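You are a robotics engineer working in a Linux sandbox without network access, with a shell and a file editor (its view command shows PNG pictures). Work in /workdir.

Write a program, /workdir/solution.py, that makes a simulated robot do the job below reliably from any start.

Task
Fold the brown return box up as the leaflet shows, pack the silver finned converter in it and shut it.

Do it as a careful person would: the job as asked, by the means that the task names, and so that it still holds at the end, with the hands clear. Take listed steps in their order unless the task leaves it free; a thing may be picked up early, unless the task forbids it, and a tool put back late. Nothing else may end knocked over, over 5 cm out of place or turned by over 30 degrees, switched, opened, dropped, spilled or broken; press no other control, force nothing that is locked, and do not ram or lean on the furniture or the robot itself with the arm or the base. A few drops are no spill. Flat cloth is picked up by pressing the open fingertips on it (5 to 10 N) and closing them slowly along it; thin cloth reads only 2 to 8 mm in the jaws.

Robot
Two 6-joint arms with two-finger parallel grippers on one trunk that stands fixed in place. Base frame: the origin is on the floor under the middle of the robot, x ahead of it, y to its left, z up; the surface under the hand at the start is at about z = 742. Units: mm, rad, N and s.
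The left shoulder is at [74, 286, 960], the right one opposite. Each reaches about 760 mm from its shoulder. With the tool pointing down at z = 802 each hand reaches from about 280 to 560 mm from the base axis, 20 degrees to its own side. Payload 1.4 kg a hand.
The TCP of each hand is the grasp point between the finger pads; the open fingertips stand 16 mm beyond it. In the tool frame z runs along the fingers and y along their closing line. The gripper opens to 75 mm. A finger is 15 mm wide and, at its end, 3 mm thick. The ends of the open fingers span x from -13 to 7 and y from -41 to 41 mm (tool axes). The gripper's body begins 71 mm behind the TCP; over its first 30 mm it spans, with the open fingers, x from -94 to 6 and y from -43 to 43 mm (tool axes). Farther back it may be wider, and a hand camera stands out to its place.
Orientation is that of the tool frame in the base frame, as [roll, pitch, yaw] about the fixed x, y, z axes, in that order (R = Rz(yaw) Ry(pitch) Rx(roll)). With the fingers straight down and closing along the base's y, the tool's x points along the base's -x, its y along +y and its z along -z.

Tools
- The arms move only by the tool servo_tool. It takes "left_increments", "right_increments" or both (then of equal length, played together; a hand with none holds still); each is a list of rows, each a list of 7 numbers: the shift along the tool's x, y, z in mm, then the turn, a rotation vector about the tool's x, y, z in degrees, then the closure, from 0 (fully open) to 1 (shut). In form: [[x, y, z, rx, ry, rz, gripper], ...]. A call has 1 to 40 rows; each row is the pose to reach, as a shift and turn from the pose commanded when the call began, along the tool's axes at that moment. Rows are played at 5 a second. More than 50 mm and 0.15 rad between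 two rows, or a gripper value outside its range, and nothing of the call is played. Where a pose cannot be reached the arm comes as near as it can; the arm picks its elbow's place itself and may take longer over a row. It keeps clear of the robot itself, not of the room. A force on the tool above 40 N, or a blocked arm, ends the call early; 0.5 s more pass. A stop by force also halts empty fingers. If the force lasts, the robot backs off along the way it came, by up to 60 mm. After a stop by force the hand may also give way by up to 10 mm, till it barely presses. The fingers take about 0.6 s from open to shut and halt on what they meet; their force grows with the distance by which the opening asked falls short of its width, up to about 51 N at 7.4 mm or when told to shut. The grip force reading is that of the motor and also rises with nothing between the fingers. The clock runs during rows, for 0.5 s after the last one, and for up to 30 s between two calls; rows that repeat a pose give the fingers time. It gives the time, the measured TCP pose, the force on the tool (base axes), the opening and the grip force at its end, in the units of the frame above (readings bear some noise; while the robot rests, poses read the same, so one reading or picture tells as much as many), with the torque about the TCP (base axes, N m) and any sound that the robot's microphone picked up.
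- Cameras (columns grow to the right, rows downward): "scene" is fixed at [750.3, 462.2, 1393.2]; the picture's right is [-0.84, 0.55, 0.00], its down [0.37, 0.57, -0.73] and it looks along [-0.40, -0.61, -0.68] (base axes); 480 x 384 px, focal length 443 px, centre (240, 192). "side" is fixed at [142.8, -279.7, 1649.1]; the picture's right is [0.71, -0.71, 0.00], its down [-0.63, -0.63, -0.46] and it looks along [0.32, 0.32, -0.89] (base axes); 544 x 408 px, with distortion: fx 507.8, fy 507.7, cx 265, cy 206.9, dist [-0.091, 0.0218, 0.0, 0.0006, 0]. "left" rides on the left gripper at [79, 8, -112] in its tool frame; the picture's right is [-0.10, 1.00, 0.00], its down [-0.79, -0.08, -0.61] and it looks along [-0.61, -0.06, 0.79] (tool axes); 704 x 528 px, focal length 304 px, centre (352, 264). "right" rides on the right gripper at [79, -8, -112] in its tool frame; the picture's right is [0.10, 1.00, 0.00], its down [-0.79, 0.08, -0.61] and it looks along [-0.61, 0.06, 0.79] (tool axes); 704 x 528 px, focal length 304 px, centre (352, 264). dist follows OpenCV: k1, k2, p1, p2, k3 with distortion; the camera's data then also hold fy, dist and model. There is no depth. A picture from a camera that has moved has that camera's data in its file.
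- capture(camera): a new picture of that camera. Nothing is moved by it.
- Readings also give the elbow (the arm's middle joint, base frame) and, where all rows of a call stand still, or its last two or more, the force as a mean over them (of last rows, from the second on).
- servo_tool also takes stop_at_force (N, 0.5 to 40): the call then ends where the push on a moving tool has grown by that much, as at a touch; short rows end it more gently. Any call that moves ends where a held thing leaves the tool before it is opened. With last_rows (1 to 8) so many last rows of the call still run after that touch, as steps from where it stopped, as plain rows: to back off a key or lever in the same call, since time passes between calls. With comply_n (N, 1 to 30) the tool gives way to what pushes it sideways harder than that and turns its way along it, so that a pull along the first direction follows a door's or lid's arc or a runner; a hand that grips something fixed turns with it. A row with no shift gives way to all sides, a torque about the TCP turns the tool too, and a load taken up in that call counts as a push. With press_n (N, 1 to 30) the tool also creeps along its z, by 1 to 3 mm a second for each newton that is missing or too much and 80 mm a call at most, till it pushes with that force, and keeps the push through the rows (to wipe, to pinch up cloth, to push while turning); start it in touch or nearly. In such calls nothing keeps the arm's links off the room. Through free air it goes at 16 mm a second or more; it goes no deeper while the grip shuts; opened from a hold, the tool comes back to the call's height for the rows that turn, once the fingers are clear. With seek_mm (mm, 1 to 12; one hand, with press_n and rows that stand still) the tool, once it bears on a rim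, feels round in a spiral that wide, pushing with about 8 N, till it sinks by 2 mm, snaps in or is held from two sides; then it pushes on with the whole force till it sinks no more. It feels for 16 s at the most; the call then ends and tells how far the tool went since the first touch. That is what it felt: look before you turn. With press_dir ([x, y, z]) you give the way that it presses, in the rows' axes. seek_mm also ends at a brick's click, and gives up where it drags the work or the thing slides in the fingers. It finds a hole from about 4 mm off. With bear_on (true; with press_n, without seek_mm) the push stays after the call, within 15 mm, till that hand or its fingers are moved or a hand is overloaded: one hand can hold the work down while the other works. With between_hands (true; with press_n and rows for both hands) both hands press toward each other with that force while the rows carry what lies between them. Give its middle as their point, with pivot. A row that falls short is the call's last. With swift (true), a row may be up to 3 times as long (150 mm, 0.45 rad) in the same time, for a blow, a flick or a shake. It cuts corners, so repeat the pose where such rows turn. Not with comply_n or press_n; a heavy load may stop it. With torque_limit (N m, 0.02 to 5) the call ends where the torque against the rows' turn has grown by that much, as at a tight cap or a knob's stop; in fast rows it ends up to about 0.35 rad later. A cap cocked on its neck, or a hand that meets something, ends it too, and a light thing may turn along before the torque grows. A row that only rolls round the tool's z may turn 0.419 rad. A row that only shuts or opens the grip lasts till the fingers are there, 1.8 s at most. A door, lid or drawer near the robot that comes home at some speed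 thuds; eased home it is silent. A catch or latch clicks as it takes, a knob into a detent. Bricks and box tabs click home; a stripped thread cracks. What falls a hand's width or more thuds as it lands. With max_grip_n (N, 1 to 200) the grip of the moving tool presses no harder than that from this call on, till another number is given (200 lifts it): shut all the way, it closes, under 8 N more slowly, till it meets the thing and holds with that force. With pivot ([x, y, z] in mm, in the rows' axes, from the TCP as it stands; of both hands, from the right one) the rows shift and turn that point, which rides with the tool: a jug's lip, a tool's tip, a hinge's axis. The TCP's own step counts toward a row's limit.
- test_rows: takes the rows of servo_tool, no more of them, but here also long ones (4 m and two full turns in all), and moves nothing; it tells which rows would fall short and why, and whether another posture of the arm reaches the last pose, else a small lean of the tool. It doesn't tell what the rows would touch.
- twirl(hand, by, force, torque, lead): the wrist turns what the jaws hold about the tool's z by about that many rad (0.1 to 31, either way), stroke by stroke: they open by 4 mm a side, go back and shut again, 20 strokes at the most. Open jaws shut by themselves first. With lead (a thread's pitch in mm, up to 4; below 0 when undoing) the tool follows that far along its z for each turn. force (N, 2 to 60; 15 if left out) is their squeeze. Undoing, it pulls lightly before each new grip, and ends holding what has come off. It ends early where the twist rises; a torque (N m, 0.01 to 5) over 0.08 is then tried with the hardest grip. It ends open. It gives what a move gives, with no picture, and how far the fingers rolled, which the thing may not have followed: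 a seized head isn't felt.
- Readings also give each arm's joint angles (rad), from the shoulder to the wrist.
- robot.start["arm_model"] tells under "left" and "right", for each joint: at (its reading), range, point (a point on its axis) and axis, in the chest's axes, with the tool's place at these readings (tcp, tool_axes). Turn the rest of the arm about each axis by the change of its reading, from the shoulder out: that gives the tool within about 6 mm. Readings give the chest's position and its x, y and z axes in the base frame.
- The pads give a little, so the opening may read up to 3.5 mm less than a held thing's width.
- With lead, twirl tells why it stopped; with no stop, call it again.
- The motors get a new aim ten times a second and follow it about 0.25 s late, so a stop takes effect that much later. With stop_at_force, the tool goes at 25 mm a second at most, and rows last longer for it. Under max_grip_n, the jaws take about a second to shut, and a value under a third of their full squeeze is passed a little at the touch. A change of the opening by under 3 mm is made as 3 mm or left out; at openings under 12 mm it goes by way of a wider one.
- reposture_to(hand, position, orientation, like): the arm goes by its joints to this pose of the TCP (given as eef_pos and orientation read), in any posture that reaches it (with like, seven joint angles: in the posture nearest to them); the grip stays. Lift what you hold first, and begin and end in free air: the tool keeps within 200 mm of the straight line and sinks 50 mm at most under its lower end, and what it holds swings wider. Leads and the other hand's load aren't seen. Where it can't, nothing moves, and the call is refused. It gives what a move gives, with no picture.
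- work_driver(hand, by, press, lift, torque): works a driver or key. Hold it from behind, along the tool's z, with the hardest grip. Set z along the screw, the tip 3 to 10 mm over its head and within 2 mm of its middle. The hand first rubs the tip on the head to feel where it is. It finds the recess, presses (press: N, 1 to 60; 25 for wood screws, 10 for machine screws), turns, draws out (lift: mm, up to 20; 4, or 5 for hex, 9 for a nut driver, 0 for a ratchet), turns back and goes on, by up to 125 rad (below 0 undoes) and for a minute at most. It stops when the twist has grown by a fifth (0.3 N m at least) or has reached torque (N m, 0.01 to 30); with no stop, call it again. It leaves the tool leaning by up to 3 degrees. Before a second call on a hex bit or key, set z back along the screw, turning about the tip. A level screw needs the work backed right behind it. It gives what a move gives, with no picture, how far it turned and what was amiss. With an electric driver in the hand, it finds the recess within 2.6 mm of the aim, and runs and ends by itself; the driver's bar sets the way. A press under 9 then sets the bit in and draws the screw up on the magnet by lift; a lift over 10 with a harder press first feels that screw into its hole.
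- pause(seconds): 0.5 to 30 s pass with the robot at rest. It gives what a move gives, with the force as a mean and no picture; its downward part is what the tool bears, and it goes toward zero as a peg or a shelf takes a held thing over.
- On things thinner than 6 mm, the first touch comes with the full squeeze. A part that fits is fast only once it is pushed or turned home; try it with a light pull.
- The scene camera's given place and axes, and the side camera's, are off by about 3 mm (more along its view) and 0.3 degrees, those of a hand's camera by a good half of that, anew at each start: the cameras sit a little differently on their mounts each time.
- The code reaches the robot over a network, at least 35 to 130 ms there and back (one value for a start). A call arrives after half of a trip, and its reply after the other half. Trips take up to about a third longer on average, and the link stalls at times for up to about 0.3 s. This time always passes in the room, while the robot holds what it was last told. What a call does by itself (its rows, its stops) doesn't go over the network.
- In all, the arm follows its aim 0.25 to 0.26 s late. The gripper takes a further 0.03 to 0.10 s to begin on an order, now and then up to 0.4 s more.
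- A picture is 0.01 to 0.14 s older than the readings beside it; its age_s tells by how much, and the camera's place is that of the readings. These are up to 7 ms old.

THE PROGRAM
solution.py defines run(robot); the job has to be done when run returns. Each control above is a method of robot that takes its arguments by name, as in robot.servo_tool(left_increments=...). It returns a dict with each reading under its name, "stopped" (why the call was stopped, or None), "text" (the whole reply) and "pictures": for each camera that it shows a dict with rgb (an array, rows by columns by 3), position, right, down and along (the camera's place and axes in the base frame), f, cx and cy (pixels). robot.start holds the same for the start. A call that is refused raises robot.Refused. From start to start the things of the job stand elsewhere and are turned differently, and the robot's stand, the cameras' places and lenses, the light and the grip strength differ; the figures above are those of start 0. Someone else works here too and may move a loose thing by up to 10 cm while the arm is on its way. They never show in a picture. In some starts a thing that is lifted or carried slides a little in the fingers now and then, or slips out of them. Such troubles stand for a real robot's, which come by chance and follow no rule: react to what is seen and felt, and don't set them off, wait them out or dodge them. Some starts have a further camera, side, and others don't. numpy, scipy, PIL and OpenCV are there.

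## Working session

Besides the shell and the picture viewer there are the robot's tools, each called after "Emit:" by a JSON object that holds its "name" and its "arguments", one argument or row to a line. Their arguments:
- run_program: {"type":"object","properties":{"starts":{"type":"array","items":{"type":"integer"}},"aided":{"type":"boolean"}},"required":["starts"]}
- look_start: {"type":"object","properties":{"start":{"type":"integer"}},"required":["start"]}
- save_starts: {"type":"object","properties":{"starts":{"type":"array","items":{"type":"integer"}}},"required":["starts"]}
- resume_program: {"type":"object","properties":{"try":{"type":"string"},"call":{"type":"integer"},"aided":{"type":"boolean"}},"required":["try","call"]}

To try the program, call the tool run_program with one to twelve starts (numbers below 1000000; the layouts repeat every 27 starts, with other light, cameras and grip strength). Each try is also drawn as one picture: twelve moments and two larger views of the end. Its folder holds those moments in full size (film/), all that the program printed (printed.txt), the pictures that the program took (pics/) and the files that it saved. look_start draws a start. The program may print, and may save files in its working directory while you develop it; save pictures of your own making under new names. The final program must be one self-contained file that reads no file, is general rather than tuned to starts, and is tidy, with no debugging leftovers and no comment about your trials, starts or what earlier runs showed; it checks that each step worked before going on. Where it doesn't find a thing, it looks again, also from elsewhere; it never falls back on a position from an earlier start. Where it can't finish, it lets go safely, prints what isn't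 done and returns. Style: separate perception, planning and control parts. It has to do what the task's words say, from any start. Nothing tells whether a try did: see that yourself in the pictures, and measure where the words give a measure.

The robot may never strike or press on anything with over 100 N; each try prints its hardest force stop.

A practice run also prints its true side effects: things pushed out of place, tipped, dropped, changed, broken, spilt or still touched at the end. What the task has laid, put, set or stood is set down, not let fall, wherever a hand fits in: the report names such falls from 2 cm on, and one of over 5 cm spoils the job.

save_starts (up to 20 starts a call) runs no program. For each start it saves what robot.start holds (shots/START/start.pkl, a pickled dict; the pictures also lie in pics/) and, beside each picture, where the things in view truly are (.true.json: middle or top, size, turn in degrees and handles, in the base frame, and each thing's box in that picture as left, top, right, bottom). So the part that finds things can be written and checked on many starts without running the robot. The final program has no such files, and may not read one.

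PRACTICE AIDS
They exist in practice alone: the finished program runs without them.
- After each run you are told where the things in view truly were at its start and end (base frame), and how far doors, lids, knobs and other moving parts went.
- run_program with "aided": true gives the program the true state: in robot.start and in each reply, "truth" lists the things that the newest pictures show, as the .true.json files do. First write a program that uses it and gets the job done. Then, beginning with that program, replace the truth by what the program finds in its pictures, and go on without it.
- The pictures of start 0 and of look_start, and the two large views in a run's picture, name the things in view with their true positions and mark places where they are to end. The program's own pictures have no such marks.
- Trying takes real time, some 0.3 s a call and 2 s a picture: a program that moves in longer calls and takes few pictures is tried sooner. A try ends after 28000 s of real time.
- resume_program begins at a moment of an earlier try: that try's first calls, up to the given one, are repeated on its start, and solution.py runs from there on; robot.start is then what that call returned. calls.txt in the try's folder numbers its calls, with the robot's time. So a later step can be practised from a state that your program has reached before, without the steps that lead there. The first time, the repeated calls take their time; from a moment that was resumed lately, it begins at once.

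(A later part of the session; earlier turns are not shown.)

```bash
cd /workdir; ls dev; wc -l dev/*.py; ls runs | tail -5
```

```text
all.py
arm.py
base.py
cal.py
cal0.pkl
cal1.pkl
cal15.pkl
calib1.py
calib2.py
calib3.py
clear.py
common.py
e1.py
e10.py
e11.py
e12.py
e13.py
e14.py
e15.py
e16.py
e17.py
e18.py
e19.py
e2.py
e3.py
e4.py
e5.py
e6.py
e7.py
e8.py
e9.py
explore.py
fake.py
geo.py
kin.py
main.py
mk.sh
model.py
mont.py
ortho.npy
rig.py
track.py
trueposes.json
views.pkl
views2.pkl
     5 dev/all.py
    87 dev/arm.py
    81 dev/base.py
     6 dev/cal.py
    12 dev/calib1.py
    31 dev/calib2.py
    62 dev/calib3.py
    46 dev/clear.py
   149 dev/common.py
    15 dev/e1.py
   167 dev/e10.py
    57 dev/e11.py
    23 dev/e12.py
    16 dev/e13.py
    77 dev/e14.py
   109 dev/e15.py
    95 dev/e16.py
   108 dev/e17.py
   125 dev/e18.py
   157 dev/e19.py
    22 dev/e2.py
    19 dev/e3.py
    22 dev/e4.py
    54 dev/e5.py
    61 dev/e6.py
    80 dev/e7.py
    94 dev/e8.py
   176 dev/e9.py
    20 dev/explore.py
    30 dev/fake.py
    31 dev/geo.py
    47 dev/kin.py
    18 dev/main.py
    61 dev/model.py
    11 dev/mont.py
   124 dev/rig.py
   116 dev/track.py
  2414 total
052_start1
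053_start1
054_start1
055_start1
056_start1
```

```bash
cd /workdir; cat dev/mk.sh; cat dev/kin.py dev/base.py dev/model.py
```

```text
#!/bin/bash
cd /workdir; cat dev/kin.py dev/base.py dev/model.py dev/track.py dev/arm.py dev/rig.py $(for f in "$@"; do echo dev/$f.py; done) > solution.py
import numpy as np
from scipy.spatial.transform import Rotation as Rot

def rodrigues(k, a):
    K = np.array([[0, -k[2], k[1]], [k[2], 0, -k[0]], [-k[1], k[0], 0]])
    return np.eye(3) + np.sin(a) * K + (1 - np.cos(a)) * K @ K

def rotvec(R):
    w = np.array([R[2, 1] - R[1, 2], R[0, 2] - R[2, 0], R[1, 0] - R[0, 1]]) / 2
    s, c = np.linalg.norm(w), (np.trace(R) - 1) / 2
    if c < -0.9: return Rot.from_matrix(R).as_rotvec()
    return w if s < 1e-9 else w / s * np.arctan2(s, c)

class Chain:
    JOINTS = [0, 1, 3, 4, 5, 6]
    def __init__(s, start, h):
        m = start['arm_model'][h]; J = s.JOINTS
        C = np.array(start['chest axes']).T; c = np.array(start['chest position'])
        s.at = np.array(m['at'])[J]
        s.lo, s.hi = np.array(m['range'])[J].T
        s.point = np.array(m['point'])[J] @ C.T + c
        ax = np.array(m['axis'])[J] @ C.T
        s.axis = ax / np.linalg.norm(ax, axis=1)[:, None]
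        U, _, V = np.linalg.svd(C @ np.array(m['tool_axes']).T)
        s.tool = np.eye(4); s.tool[:3, :3] = U @ V; s.tool[:3, 3] = C @ np.array(m['tcp']) + c
    def frames(s, q):
        R, t = np.eye(3), np.zeros(3); P, A = [], []
        for p, k, a in zip(s.point, s.axis, q - s.at):
            P.append(R @ p + t); A.append(R @ k)
            Q = rodrigues(k, a)
            t = t + R @ (p - Q @ p); R = R @ Q
        T = np.eye(4); T[:3, :3] = R @ s.tool[:3, :3]; T[:3, 3] = R @ s.tool[:3, 3] + t
        return T, np.array(P), np.array(A)
    def fk(s, q): return s.frames(q)[0]
    def jac(s, q):
        T, P, A = s.frames(q)
        return T, np.vstack([np.cross(A, T[:3, 3] - P).T, A.T])
    def ik(s, T, q, margin=0.0, iters=40):
        q = np.array(q, float); W = np.array([1, 1, 1, 200, 200, 200.])
        for _ in range(iters):
            M, J = s.jac(q)
            e = np.r_[T[:3, 3] - M[:3, 3], rotvec(T[:3, :3] @ M[:3, :3].T)] * W
            if np.linalg.norm(e) < 0.02: break
            J = J * W[:, None]
            d = np.linalg.solve(J.T @ J + 25 * np.eye(6), J.T @ e)
            q = np.clip(q + d / max(1, np.abs(d).max() / 0.4), s.lo + margin, s.hi - margin)
        return q, np.linalg.norm(e)
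import numpy as np, cv2, pickle, time
from scipy.spatial.transform import Rotation as Rot
np.set_printoptions(precision=2, suppress=True, linewidth=200)

def pose(R, p):
    T = np.eye(4); T[:3, :3] = R; T[:3, 3] = p
    return T
def rx(a): return Rot.from_euler('x', a, degrees=True).as_matrix()
def ry(a): return Rot.from_euler('y', a, degrees=True).as_matrix()
def rz(a): return Rot.from_euler('z', a, degrees=True).as_matrix()
DOWN = np.diag([-1., 1., -1.])
def read_pose(r, h):
    return pose(Rot.from_euler('xyz', r[h + '_orientation']).as_matrix(), r[h + '_eef_pos'])
def interp(A, B, step=30., turn=0.1):
    w = Rot.from_matrix(A[:3, :3].T @ B[:3, :3]).as_rotvec()
    n = max(1, int(np.ceil(max(np.linalg.norm(B[:3, 3] - A[:3, 3]) / step, np.linalg.norm(w) / turn))))
    return [pose(A[:3, :3] @ Rot.from_rotvec(w * k / n).as_matrix(), A[:3, 3] + (B[:3, 3] - A[:3, 3]) * k / n) for k in range(1, n + 1)]

class Bot:
    def __init__(s, robot):
        s.r = robot; s.last = robot.start
        s.cmd = {h: read_pose(robot.start, h) for h in ('left', 'right')}
        s.grip = {h: 1 - robot.start[h + '_opening'] / 75. for h in ('left', 'right')}
        s.log = []
        s.chain = {h: Chain(robot.start, h) for h in ('left', 'right')}
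        s.q = {h: np.array(robot.start[h + '_joint angles'])[Chain.JOINTS] for h in ('left', 'right')}
    def rows(s, h, poses, grips):
        inv = np.linalg.inv(s.cmd[h]); out = []
        for T, g in zip(poses, grips):
            D = inv @ T
            out.append([*map(float, D[:3, 3]), *map(float, np.degrees(Rot.from_matrix(D[:3, :3]).as_rotvec())), float(np.clip(g, 0, 1))])
        return out
    def play(s, paths, grips=None, **kw):
        n = max(len(p) for p in paths.values())
        paths = {h: list(p) + [p[-1]] * (n - len(p)) for h, p in paths.items()}
        G = {}
        for h in paths:
            q = s.q[h]
            for k, T in enumerate(paths[h]):
                q, e = s.chain[h].ik(T, q, 0.01)
                if e > 0.5: raise RuntimeError('unreachable %s row %d of %d err %.1f q %s p %s' % (h, k, n, e, q, T[:3, 3]))
        for h in paths:
            g = (grips or {}).get(h, s.grip[h])
            G[h] = [g] * n if np.isscalar(g) else list(g) + [g[-1]] * (n - len(g))
        for i in range(0, n, 40):
            args = {h + '_increments': s.rows(h, paths[h][i:i + 40], G[h][i:i + 40]) for h in paths}
            s.last = s.r.servo_tool(**args, **kw)
            for h in paths:
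                s.cmd[h] = paths[h][i:i + 40][-1]; s.grip[h] = G[h][i:i + 40][-1]
            s.log.append(dict(kind='move', cmd={h: T.copy() for h, T in s.cmd.items()}, r={k: v for k, v in s.last.items() if k != 'pictures'}))
            for h in paths: s.q[h] = np.array(s.last[h + '_joint angles'])[Chain.JOINTS]
            for l in s.last['text'].split('\n'):
                if not l.startswith(('time_s', 'left_', 'right_', 'chest', 'left joints', 'right joints')): print('  NOTE', l)
            if s.last['stopped']:
                print('STOPPED', s.last['stopped'])
                for h in paths: s.cmd[h] = read_pose(s.last, h)
                break
        return s.last
    def go(s, step=30., turn=0.1, grips=None, **targets):
        return s.play({h: interp(s.cmd[h], T, step, turn) for h, T in targets.items()}, grips)
    def show(s, h, tag=''):
        M = read_pose(s.last, h); D = np.linalg.inv(s.cmd[h]) @ M
        print(tag, h, 't=%.1f' % s.last['time_s'], 'pos', M[:3, 3], 'lag', M[:3, 3] - s.cmd[h][:3, 3], 'rot', np.degrees(Rot.from_matrix(D[:3, :3]).as_rotvec()), 'F', s.last[h + '_force'], 'open', s.last[h + '_opening'])
    def snap(s, cam):
        r = s.r.capture(camera=cam)
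        s.log.append(dict(kind='pic', cam=cam, cmd={h: T.copy() for h, T in s.cmd.items()}, r=r, last={k: v for k, v in s.last.items() if k != 'pictures'}))
        return r
    def save(s, name='log.pkl'):
        pickle.dump(dict(start=s.r.start, log=s.log), open(name, 'wb'))

def tool(az, tilt, roll=0.):
    return rz(az) @ ry(-tilt) @ rz(roll) @ DOWN

def path_ok(b, h, path, margin=0.05, q=None):
    q = b.q[h] if q is None else q
    for T in path:
        q, e = b.chain[h].ik(T, q, margin)
        if e > 0.5: return False
    return True
def truth_of(r):
    return {t['name'].replace('brown return box', '').strip() or 'box': t for t in r['truth']}
# Box frame: origin under the middle of the base panel, u (x) from the front wall to the back wall, v (y) to the left.
THICK = 3.0
def mirrored(half):
    return half + [(u, -v) for u, v in half[::-1]]
def flipped(outline):
    return [(u, -v) for u, v in outline[::-1]]
SIDE = [(45.7, 81.5), (45.7, 119.5), (-45.7, 119.5), (-45.7, 81.5)]
FRONT_EAR = [(-45.7, 84.5), (-45.7, 117.5), (-74.0, 117.5), (-94.0, 107.5), (-94.0, 84.5)]
BACK_EAR = [(91.5, 84.5), (91.5, 107.5), (71.3, 117.5), (45.7, 117.5), (45.7, 84.5)]
WING = [(168.7, 77.0), (157.3, 107.0), (127.0, 107.0), (113.9, 100.6), (104.7, 94.3), (98.6, 88.3), (95.2, 83.3), (93.5, 77.0)]
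# name: parent, point on the crease, direction of the crease (folding up is positive), outline
PANELS = {
    'base': (None, (0, 0), (1, 0), mirrored([(49, 81.5), (-49, 81.5)])),
    'left side': ('base', (0, 81.5), (1, 0), SIDE),
    'right side': ('base', (0, -81.5), (-1, 0), flipped(SIDE)),
    'left front ear': ('left side', (-45.7, 0), (0, 1), FRONT_EAR),
    'right front ear': ('right side', (-45.7, 0), (0, 1), flipped(FRONT_EAR)),
    'left back ear': ('left side', (45.7, 0), (0, -1), BACK_EAR),
    'right back ear': ('right side', (45.7, 0), (0, -1), flipped(BACK_EAR)),
    'front wall': ('base', (-49, 0), (0, 1), mirrored([(-49, 81.5), (-54, 83), (-87, 83)])),
    'wall top': ('front wall', (-87, 0), (0, 1), mirrored([(-87, 78.5), (-94, 78.5)])),
    'inner wall': ('wall top', (-94, 0), (0, 1), mirrored([(-94, 78.5), (-129, 75.6), (-129, 62), (-132, 60), (-132, 29), (-129, 27)])),
    'back wall': ('base', (49, 0), (0, -1), mirrored([(87, 81.5), (49, 81.5)])),
    'lid': ('back wall', (87, 0), (0, -1), mirrored([(175.5, 78), (168.7, 78), (168.7, 77), (93.5, 77), (93.5, 78), (87, 78)])),
    'left lid wing': ('lid', (0, 77), (1, 0), WING),
    'right lid wing': ('lid', (0, -77), (-1, 0), flipped(WING)),
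    'lid flap': ('lid', (175, 0), (0, -1), mirrored([(205, 60.5), (175, 72.5)])),
}
SLOT = [(-39.7, 26.6), (-44, 26.6), (-44, 62.6), (-39.7, 62.6)]
SLOTS = [SLOT, flipped(SLOT)]
NAMES = list(PANELS)

def panel_frames(angles):
    out = {}
    for name, (parent, at, axis, _) in PANELS.items():
        T = np.eye(4)
        if parent:
            R = rodrigues((*axis, 0), np.radians(angles.get(name, 0.0)))
            p = np.array([*at, THICK / 2])
            T[:3, :3], T[:3, 3] = R, p - R @ p
            T = out[parent] @ T
        out[name] = T
    return out

def apply(T, P):
    return np.asarray(P, float) @ T[:3, :3].T + T[:3, 3]

def outline_samples(step=3.0):
    """Points along every cut edge of the card, on both faces: panel index, point, outward normal, edge id."""
    rows = []; eid = 0
    for i, name in enumerate(NAMES):
        for poly in [PANELS[name][3]] + (SLOTS if name == 'base' else []):
            poly = np.array(poly, float)
            for a, b in zip(poly, np.roll(poly, -1, 0)):
                L = np.linalg.norm(b - a); t = (b - a) / L; eid += 1
                n = max(1, int((L - 2) / step))
                if L < 2.5: continue
                for s in (np.arange(n) + 0.5) / n * (L - 2) + 1:
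                    for z in (0, THICK):
                        rows.append([i, *(a + t * s), z, t[1], -t[0], 0, t[0], t[1], 0, eid])
    return np.array(rows)
```

```bash
cd /workdir; cat dev/track.py dev/arm.py dev/rig.py
```

```text
from scipy.ndimage import map_coordinates
def cam_pose(p):
    U, _, V = np.linalg.svd(np.array([p['right'], p['down'], p['along']]).T)
    return pose(U @ V, p['position'])
def twist(x):
    return pose(Rot.from_rotvec(x[3:]).as_matrix(), x[:3])
def project(p, C):
    xy = C[..., :2] / np.maximum(C[..., 2:], 1.0)
    if p.get('dist') is not None:
        k1, k2, p1, p2, k3 = p['dist']; x, y = xy[..., 0], xy[..., 1]; r2 = np.minimum(x * x + y * y, 1.5)
        g = 1 + r2 * (k1 + r2 * (k2 + r2 * k3))
        xy = np.stack([x * g + 2 * p1 * x * y + p2 * (r2 + 2 * x * x), y * g + p1 * (r2 + 2 * y * y) + 2 * p2 * x * y], -1)
    return xy * [p['f'], p.get('fy', p['f'])] + [p['cx'] - 0.5, p['cy'] - 0.5]
SAMPLES = outline_samples()

def sample_points(angles, S=SAMPLES):
    F = np.array(list(panel_frames(angles).values()))[S[:, 0].astype(int)]
    P = np.einsum('nij,nj->ni', F[:, :3, :3], S[:, 1:4]) + F[:, :3, 3]
    return P, np.einsum('nij,nj->ni', F[:, :3, :3], S[:, 7:10])

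def render(p, T, angles, k=3):
    """mask of the box in the picture; T: box to camera"""
    h, w = p['rgb'].shape[:2]; mask = np.zeros((h * k, w * k), np.uint8)
    def pix(P):
        C = apply(T, P)
        if C[:, 2].min() < 15:
            out = []
            for a, b in zip(C, np.roll(C, -1, 0)):
                if a[2] >= 15: out.append(a)
                if (a[2] >= 15) != (b[2] >= 15): out.append(a + (b - a) * (15 - a[2]) / (b[2] - a[2]))
            if len(out) < 3: return None
            C = np.array(out)
        return np.round(((project(p, C) + 0.5) * k - 0.5) * 8).astype(np.int32)
    for name, F in panel_frames(angles).items():
        poly = np.array(PANELS[name][3], float)
        lo, hi = (apply(F, np.c_[poly, np.full(len(poly), z)]) for z in (0, THICK))
        faces = [lo, hi] + [np.array([lo[i - 1], lo[i], hi[i], hi[i - 1]]) for i in range(len(poly))]
        for f in faces:
            q = pix(f)
            if q is not None: cv2.fillPoly(mask, [q], 1, shift=3)
        if name == 'base':
            for slot in SLOTS:
                q = [pix(np.c_[slot, np.full(4, z)]) for z in (0, THICK)]
                if q[0] is None or q[1] is None: continue
                area, inter = cv2.intersectConvexConvex(q[0].astype('f4'), q[1].astype('f4'))
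                if area > 0: cv2.fillPoly(mask, [inter.reshape(-1, 2).round().astype(np.int32)], 0, shift=3)
    return mask

def lookup(img, xy, order=1):
    return map_coordinates(img, [xy[..., 1], xy[..., 0]], order=order, mode='nearest')

class View:
    def __init__(s, p):
        s.p = p; rgb = cv2.GaussianBlur(p['rgb'].astype('f4'), (0, 0), 0.7) + 2
        sm = cv2.GaussianBlur(rgb, (0, 0), 1.0)
        gr, br = sm[..., 1] / sm[..., 0], sm[..., 2] / sm[..., 0]
        card = (gr > 0.72) & (gr < 0.88) & (br > 0.48) & (br < 0.72) & (sm[..., 0] > 50)
        s.kg, s.kb = (np.median(gr[card]), np.median(br[card])) if card.sum() > 200 else (0.82, 0.62)
        s.d = (rgb[..., 1] - s.kg * rgb[..., 0]) + (rgb[..., 2] - s.kb * rgb[..., 0])
        s.card = (np.abs(gr - s.kg) < 0.07) & (np.abs(br - s.kb) < 0.12)
        s.mat = (gr > s.kg * 1.19) & (sm[..., 1] > sm[..., 2] * 1.02) & (sm[..., 1] > 55)
        s.lum = rgb.mean(-1)
    def edges(s, T, angles, reach):
        p = s.p; h, w = s.d.shape; k = 3
        mask = render(p, T, angles, k)
        P, tang = sample_points(angles); C = apply(T, P)
        xy = project(p, C); t = project(p, apply(T, P + tang)) - xy
        t /= np.linalg.norm(t, axis=1)[:, None] + 1e-9
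        n = np.c_[t[:, 1], -t[:, 0]]
        inside = lambda q: lookup(mask, (q + 0.5) * k - 0.5, 0) > 0
        n[inside(xy + 0.8 * n)] *= -1
        ok = (C[:, 2] > 20) & (xy > 6).all(1) & (xy < [w - 7, h - 7]).all(1)
        for a in (0.8, 2, 4): ok &= ~inside(xy + a * n)
        for a in (0.8, 2.5): ok &= inside(xy - a * n)
        idx = np.flatnonzero(ok); xy, n, t = xy[idx], n[idx], t[idx]
        st = np.arange(-reach - 8, reach + 8.1, 0.5)
        line = xy[:, None] + st[None, :, None] * n[:, None]
        D = sum(lookup(s.d, line + a * t[:, None]) for a in (-1.2, 0, 1.2)) / 3
        card, mat = lookup(s.card.astype('f4'), line), lookup(s.mat.astype('f4'), line)
        m = len(st); c = np.arange(16, m - 16)
        grad = D[:, c + 3] - D[:, c - 3]
        good = (np.maximum(card[:, c - 7], card[:, c - 15]) > 0.5) & (np.maximum(mat[:, c + 5], mat[:, c + 8]) > 0.5)
        score = grad * good * np.exp(-0.5 * (st[c] / (reach + 1e-3)) ** 2)
        j = score.argmax(1); r = np.arange(len(idx)); keep = score[r, j] > 8
        j = c[j]
        near = j[:, None] + np.arange(-4, 5); g = np.maximum(D[r[:, None], near + 1] - D[r[:, None], near - 1], 0) ** 2 + 1e-6
        off = (g * st[near]).sum(1) / g.sum(1) + 0.15
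        return idx[keep], (xy + off[:, None] * n)[keep], n[keep], len(idx)

def gauss_newton(fun, x, sigma, scale, x0=None, iters=4, eps=1e-3):
    x = np.array(x, float); x0 = np.zeros_like(x) if x0 is None else x0
    for _ in range(iters):
        r = fun(x); J = np.array([(fun(x + eps * sigma[i] * np.eye(len(x))[i]) - r) / eps for i in range(len(x))]).T
        w = 1 / (1 + (r / scale) ** 2) / scale ** 2
        H = J.T @ (J * w[:, None]) + np.eye(len(x))
        x = x - sigma * np.linalg.solve(H, J.T @ (w * r) + (x - x0) / sigma)
    return x, fun(x), H / np.outer(sigma, sigma)

def fit_view(v, T0, angles={}, reaches=(40, 25, 12, 6, 3, 3)):
    """T0: box to camera."""
    x = np.zeros(6); P, _ = sample_points(angles)
    for reach in reaches:
        idx, xy, n, total = v.edges(twist(x) @ T0, angles, reach)
        f = lambda x: ((project(v.p, apply(twist(x) @ T0, P[idx])) - xy) * n).sum(1)
        x, r, H = gauss_newton(f, x, np.array([12, 12, 12, .06, .06, .06]), max(reach / 4, 0.7))
    return twist(x) @ T0, dict(idx=idx, xy=xy, n=n, r=r, total=total, H=H)

def overlay(v, T, angles={}, fit=None, k=2):
    im = cv2.resize(v.p['rgb'][..., ::-1], None, fx=k, fy=k, interpolation=cv2.INTER_CUBIC)
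    for name, F in panel_frames(angles).items():
        for poly in [PANELS[name][3]] + (SLOTS if name == 'base' else []):
            C = apply(T @ F, np.c_[poly, np.full(len(poly), THICK)])
            if C[:, 2].min() > 10: cv2.polylines(im, [(((project(v.p, C) + .5) * k - .5) * 8).round().astype(np.int32)], True, (255, 80, 0), 1, cv2.LINE_AA, 3)
    if fit:
        for q in fit['xy']: cv2.circle(im, tuple(((q + .5) * k - .5).round().astype(int)), 1, (0, 0, 255), -1)
    return im
TABLE = 740.0
TIP = pose(np.eye(3), [0, 0, 16.0])
inv = np.linalg.inv
def mount(h):
    s = 1 if h == 'left' else -1
    U, _, V = np.linalg.svd(np.array([[-0.0978 * s, -0.7869, -0.6093], [0.9952, -0.0773 * s, -0.0596 * s], [0, -0.6123, 0.7906]]))
    return pose(U @ V, [79.05, 7.6 * s, -112.15])
def shift(p): return pose(np.eye(3), p)
def pose_gap(A, B):
    """small motion that takes B to A, in base axes"""
    return np.r_[A[:3, 3] - B[:3, 3], rotvec(A[:3, :3] @ B[:3, :3].T)]
DEG = np.pi / 180
class ArmModel:
    SIGMA = np.r_[[3 * DEG] * 6, [8, 8, 4], [0.7 * DEG] * 3, [1.5, 1.5, 3], [0.3 * DEG] * 3, [0.4 * DEG] * 6, [1.0] * 2]
    MID = np.array([.7, .7, 1.4, .8, 1.5, 0])
    def __init__(s, start, h):
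        s.h = h; s.chain = Chain(start, h); s.x = np.zeros(len(s.SIGMA)); s.mount = mount(h)
        s.tip_in_camera = inv(s.mount) @ TIP
    def camera(s, q, x=None):
        x = s.x if x is None else x
        T, P, _ = s.chain.frames(q + x[:6] + x[18:24] * (q - s.MID))
        T[:3, 3] += x[24] * (P[2] - P[1]) / 264 + x[25] * (P[3] - P[2]) / 252
        B = shift([400, 0, TABLE])
        return B @ twist(x[6:12]) @ inv(B) @ T @ s.mount @ twist(x[12:18])
    def tip(s, q): return s.camera(q) @ s.tip_in_camera
    def solve(s, T, q, margin=0.01):
        """joint readings at which the fingertips truly are at T"""
        q = np.array(q, float); W = np.array([1, 1, 1, 200, 200, 200.]); c = s.chain
        for _ in range(40):
            M = s.tip(q); e = pose_gap(T, M) * W
            if np.linalg.norm(e) < 0.03: break
            _, P, A = c.frames(q + s.x[:6])
            J = np.vstack([np.cross(A, M[:3, 3] - P).T, A.T]) * W[:, None]
            d = np.linalg.solve(J.T @ J + 25 * np.eye(6), J.T @ e)
            q = np.clip(q + d / max(1, np.abs(d).max() / 0.4), c.lo + margin, c.hi - margin)
        return q, np.linalg.norm(e)
    def joints_of_picture(s, p, q):
        return s.chain.ik(cam_pose(p) @ inv(s.mount), q, -0.1)[0]

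def box_pose(b): return pose(rz(np.degrees(b[2])), [b[0], b[1], TABLE])

def calibrate(models, views, box, box_sigma=(30, 30, 0.2)):
    """views: (hand, q, T box->camera, H)"""
    n = len(ArmModel.SIGMA); at = {'left': 0, 'right': n}
    sigma = np.r_[ArmModel.SIGMA, ArmModel.SIGMA, box_sigma]
    x0 = np.r_[np.zeros(2 * n), box]; x = np.r_[models['left'].x, models['right'].x, box]
    floor = np.diag(np.r_[[0.35] * 3, [0.06 * DEG] * 3] ** 2)
    whiten = [np.linalg.cholesky(inv(2 * inv(H) + floor)).T for _, _, _, H in views]
    def gap(x, v):
        h, q, T, _ = v
        E = inv(models[h].camera(q, x[at[h]:at[h] + n])) @ box_pose(x[-3:]) @ inv(T)
        return np.r_[E[:3, 3], rotvec(E[:3, :3])]
    for it in range(5):
        A = np.eye(len(x)); g = (x - x0) / sigma; chi = []
        for v, W in zip(views, whiten):
            r = W @ gap(x, v); cols = np.r_[at[v[0]]:at[v[0]] + n, 2 * n:2 * n + 3]
            J = np.array([(W @ gap(x + 1e-3 * sigma[i] * np.eye(len(x))[i], v) - r) / 1e-3 for i in cols]).T
            w = 1 / (1 + r @ r / 25) if it > 1 else 1.0
            A[np.ix_(cols, cols)] += w * J.T @ J; g[cols] += w * J.T @ r; chi.append(np.linalg.norm(r))
        x = x - sigma * np.linalg.solve(A, g)
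    for h in at: models[h].x = x[at[h]:at[h] + n]
    return x[-3:], np.array(chi)

def fingertip_pixel(p, guess):
    """Where the end of an open finger shows against a plain light background, or None."""
    x0, y0 = np.round(guess).astype(int) - [20, 12]
    patch = p['rgb'][y0:y0 + 26, x0:x0 + 40].astype('f4').mean(-1)
    patch = cv2.resize(patch, None, fx=4, fy=4, interpolation=cv2.INTER_CUBIC)
    dark, light = np.percentile(patch[72:], 8), np.median(patch[:40])
    if light < 1.6 * dark or patch[:16].min() < 0.7 * light: return None
    n, label, stats, _ = cv2.connectedComponentsWithStats((patch < (dark + light) / 2).astype(np.uint8))
    if n < 2: return None
    blob = label == 1 + stats[1:, 4].argmax(); width = blob.sum(1)
    top = np.argmax(width >= 10)
    if not 8 < top < 76 or not 22 < width[top + 16] < 52: return None
    col = np.nonzero(blob[top + 4:top + 20])[1].mean()
    return np.array([x0 + (col + 0.5) / 4 - 0.5, y0 + top / 4 - 0.5])

def tips_from_pictures(model, pictures, opening=74.8):
    """The fingertips' pose in the camera frame, from where the open fingers show."""
    ends = np.array([[6, -1, 16], [6, 1, 16]]) * [1, opening / 2 + 1.6, 1]
    C = apply(inv(model.mount), ends); bias = np.array([[-0.8, 0.7], [1.3, 0.7]]); p = pictures[0]
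    seen = [[q for q in (fingertip_pixel(k, project(p, c)) for k in pictures) if q is not None] for c in C]
    if not all(seen): return None
    pix = np.array([np.median(q, 0) for q in seen]) - bias
    t, r, _ = gauss_newton(lambda t: (project(p, C + t) - pix).ravel(), np.zeros(3), np.array([2., 2., 4.]), 0.5)
    return shift(t) @ inv(model.mount) @ TIP
HANDS = ('left', 'right')
HAND = {1: 'left', -1: 'right'}
STIFF = np.array([80, 80, 80, 10, 10, 10.]); DRAG = np.array([.5, .8, .6, .1, .07, .06]); FLEX = 0.06
class Aim:
    """The fingertips' pose T and opening, and the force F (base axes) that the tool point `at` is to put on the work."""
    def __init__(s, T, opening=None, F=(0, 0, 0), at=(0, 0, 0)):
        s.T, s.opening, s.F, s.at = T, opening, np.array(F, float), np.array(at, float)
    def point(s): return apply(s.T, s.at)
def spot(B, p, R, opening=None, F=(0, 0, 0), finger=0, x=0.):
    at = np.array([x, finger * (opening or 0) / 2, 0.])
    return Aim(B @ pose(R, np.array(p, float) - R @ at), opening, B[:3, :3] @ F, at)
def between(A, B, step, turn):
    P = interp(A.T, B.T, step, turn); n = len(P)
    return [Aim(T, A.opening + (B.opening - A.opening) * (k + 1) / n, A.F + (B.F - A.F) * (k + 1) / n, B.at) for k, T in enumerate(P)]
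CHECK = None
class Rig:
    def __init__(s, robot, start=None):
        s.robot = robot; s.last = robot.start; s.start = start = start or robot.start
        s.model = {h: ArmModel(start, h) for h in HANDS}
        s.log = []; s.calls = 0; s.truth = {}; s.bias = {h: np.zeros(3) for h in HANDS}
        s.qc = {h: s.joints(h) for h in HANDS}; s.qd = dict(s.qc)
        s.cmd = {h: read_pose(robot.start, h) for h in HANDS}
        s.now = {h: Aim(s.tip(h), 75.0) for h in HANDS}
    def joints(s, h):
        return s.model[h].chain.ik(read_pose(s.last, h), np.array(s.last[h + '_joint angles'])[Chain.JOINTS], -0.1)[0]
    def tip(s, h):
        q = s.joints(h)
        return s.model[h].tip(q - FLEX * (s.qc[h] - q))
    def point(s, h): return apply(s.tip(h), s.now[h].at)
    def push(s, h):
        q = s.joints(h); _, P, A = s.model[h].chain.frames(q)
        J = np.cross(A, s.point(h) - P) / 1000
        return np.linalg.lstsq(J / DRAG[:, None], STIFF * (s.qc[h] - q) / DRAG, rcond=None)[0]
    def plan(s, h, path):
        q = s.qd[h]; out = []; m = s.model[h]
        for k, a in enumerate(path):
            q, e = m.solve(a.T, q)
            if e > 0.5: raise RuntimeError('unreachable %s row %d of %d err %.1f q %s p %s' % (h, k, len(path), e, q, a.T[:3, 3]))
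            _, P, A = m.chain.frames(q)
            tau = np.cross(A, a.point() - P) @ a.F / 1000
            out.append((q, np.clip(q + (1 + FLEX) * tau / STIFF, m.chain.lo + 0.005, m.chain.hi - 0.005), a))
        return out
    def play(s, paths, **kw):
        n = max(len(p) for p in paths.values()); Q = {}
        for h, path in paths.items():
            Q[h] = s.plan(h, path); Q[h] += Q[h][-1:] * (n - len(path))
        if CHECK: CHECK(s, Q)
        fine = {h: [] for h in Q}; prev = {h: s.qc[h] for h in Q}
        for k in range(n):
            gaps = [pose_gap(s.model[h].chain.fk(Q[h][k][1]), s.model[h].chain.fk(prev[h])) for h in Q]
            m = int(max(max(np.linalg.norm(d[:3]) / 42, np.linalg.norm(d[3:]) / 0.13) for d in gaps)) + 1
            for h in Q:
                qd, q, a = Q[h][k]
                fine[h] += [(qd, prev[h] + (q - prev[h]) * (j + 1) / m, a) for j in range(m)]; prev[h] = q
        Q = fine; n = len(Q[h])
        for i in range(0, n, 40):
            args = {}
            for h in paths:
                rows = []
                for qd, q, a in Q[h][i:i + 40]:
                    T = s.model[h].chain.fk(q); D = inv(s.cmd[h]) @ T
                    rows.append([*map(float, D[:3, 3]), *map(float, np.degrees(rotvec(D[:3, :3]))), float(np.clip(1 - a.opening / 75, 0, 1))])
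                args[h + '_increments'] = rows; s.cmd[h], s.qc[h], s.qd[h], s.now[h] = T, q, qd, a
            s.last = s.robot.servo_tool(**args, **kw); s.note()
            if s.last['stopped'] and 'held thing' in s.last['stopped']:
                k = i + int(s.last['stopped'].split('row ')[1].split()[0]) - 1
                for h in paths: s.cmd[h] = read_pose(s.last, h); s.qc[h] = s.joints(h); s.qd[h] = Q[h][k][0]
                print('  slipped'); return s.play({h: [a for _, _, a in Q[h][k:]] for h in paths}, **kw)
            if 'out of reach' in s.last['text'] or (s.last['stopped'] and 'stop_at_force' not in kw): raise RuntimeError('call cut short')
            if s.last['stopped']:
                print('STOPPED', s.last['stopped'])
                for h in paths: s.cmd[h] = read_pose(s.last, h); s.qd[h] = s.qc[h] = s.joints(h); s.now[h] = Aim(s.tip(h), s.now[h].opening)
                break
        return s.last
    def state(s): return dict(cmd=dict(s.cmd), qc=dict(s.qc), qd=dict(s.qd), now={h: dict(vars(a)) for h, a in s.now.items()})
    def note(s):
        s.calls += 1
        s.log.append(dict(kind='move', r={k: v for k, v in s.last.items() if k != 'pictures'}, **s.state()))
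        if 'truth' in s.last: s.truth.update(truth_of(s.last))
        for l in s.last['text'].split('\n'):
            if not l.startswith(('time_s', 'left_', 'right_', 'chest', 'left joints', 'right joints', 'stops so far', 'stopped in')): print('  NOTE', l)
    def go(s, step=30., turn=0.12, hold=0, options={}, **targets):
        paths = {}
        for h, Ts in targets.items():
            A = s.now[h]; A = Aim(s.model[h].tip(s.qd[h]), A.opening, A.F, A.at); paths[h] = []
            for T in (Ts if isinstance(Ts, list) else [Ts]):
                T = Aim(T.T, A.opening if T.opening is None else T.opening, T.F, T.at)
                paths[h] += between(A, T, step, turn); A = T
            paths[h] += [A] * hold
        return s.play(paths, **options)
    def move(s, h, aims, step=30., hold=0, **kw): return s.go(step=step, hold=hold, **{h: aims}, **kw)
    def insist(s, h, aim, axes=None, tries=3, within=1.2):
        """Bring the tool point to the aim against whatever resists, along the given axes."""
        extra = np.zeros(3); P = np.eye(3) if axes is None else np.array(axes).T @ np.array(axes)
        for _ in range(tries):
            e = P @ (aim.point() - s.point(h))
            if np.linalg.norm(e) < within: return True
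            extra += e
            s.move(h, Aim(shift(extra) @ aim.T, aim.opening, aim.F, aim.at), 3, 1)
        return np.linalg.norm(P @ (aim.point() - s.point(h))) < 2 * within
    def follow(s, h, aims, within=1.5, tries=3, gain=0.8, limit=35, step=4, turn=0.07, tag=None, B=None):
        """Take the tool point through the aims one by one; what it falls short by is added to the command and kept."""
        for aim in aims:
            for k in range(tries):
                s.move(h, Aim(shift(s.bias[h]) @ aim.T, aim.opening, aim.F, aim.at), step, 0, turn=turn)
                e = aim.point() - s.point(h)
                if np.linalg.norm(e) < within: break
                s.bias[h] = s.bias[h] + gain * e; s.bias[h] *= min(1, limit / np.linalg.norm(s.bias[h]))
            if tag: s.show(h, '%s k%d o%.0f' % (tag, k, s.last[h + '_opening']), B)
    def pause(s, t): s.last = s.robot.pause(seconds=t); s.note()
    def snap(s, cam):
        r = s.robot.capture(camera=cam); s.seen = r; s.calls += 1
        if 'truth' in r: s.truth.update(truth_of(r))
        s.log.append(dict(kind='pic', cam=cam, r=r, truth=dict(s.truth), last={k: v for k, v in s.last.items() if k != 'pictures'}, **s.state()))
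        return r['pictures'][cam]
    def save(s): pickle.dump(dict(start=s.start, log=s.log, model={h: (m.x, m.tip_in_camera) for h, m in s.model.items()}), open('log.pkl', 'wb'))
    def show(s, h, tag, B):
        t = s.truth
        ang = {''.join(w[0] for w in k.split()): v['now'] for k, v in t.items() if 'now' in v}
        old = getattr(s, 'shown', {}); new = {k: v for k, v in ang.items() if abs(v - old.get(k, 0)) > 0.9}; s.shown = {**old, **new}
        bx = t.get('box'); where = '%d %d %d %d' % (*bx['centre'][:2], bx['yaw'] + 90, bx['tilt']) if bx else ''
        same = where == getattr(s, 'where', None); s.where = where
        f = lambda v: ' '.join('%.1f' % x for x in v)
        print('%s %s %s F %s |%s| %s' % (tag, h[0], f(apply(inv(B), s.point(h))), f(B[:3, :3].T @ s.push(h)), ' '.join('%s=%.0f' % kv for kv in new.items()), '' if same else where))
```

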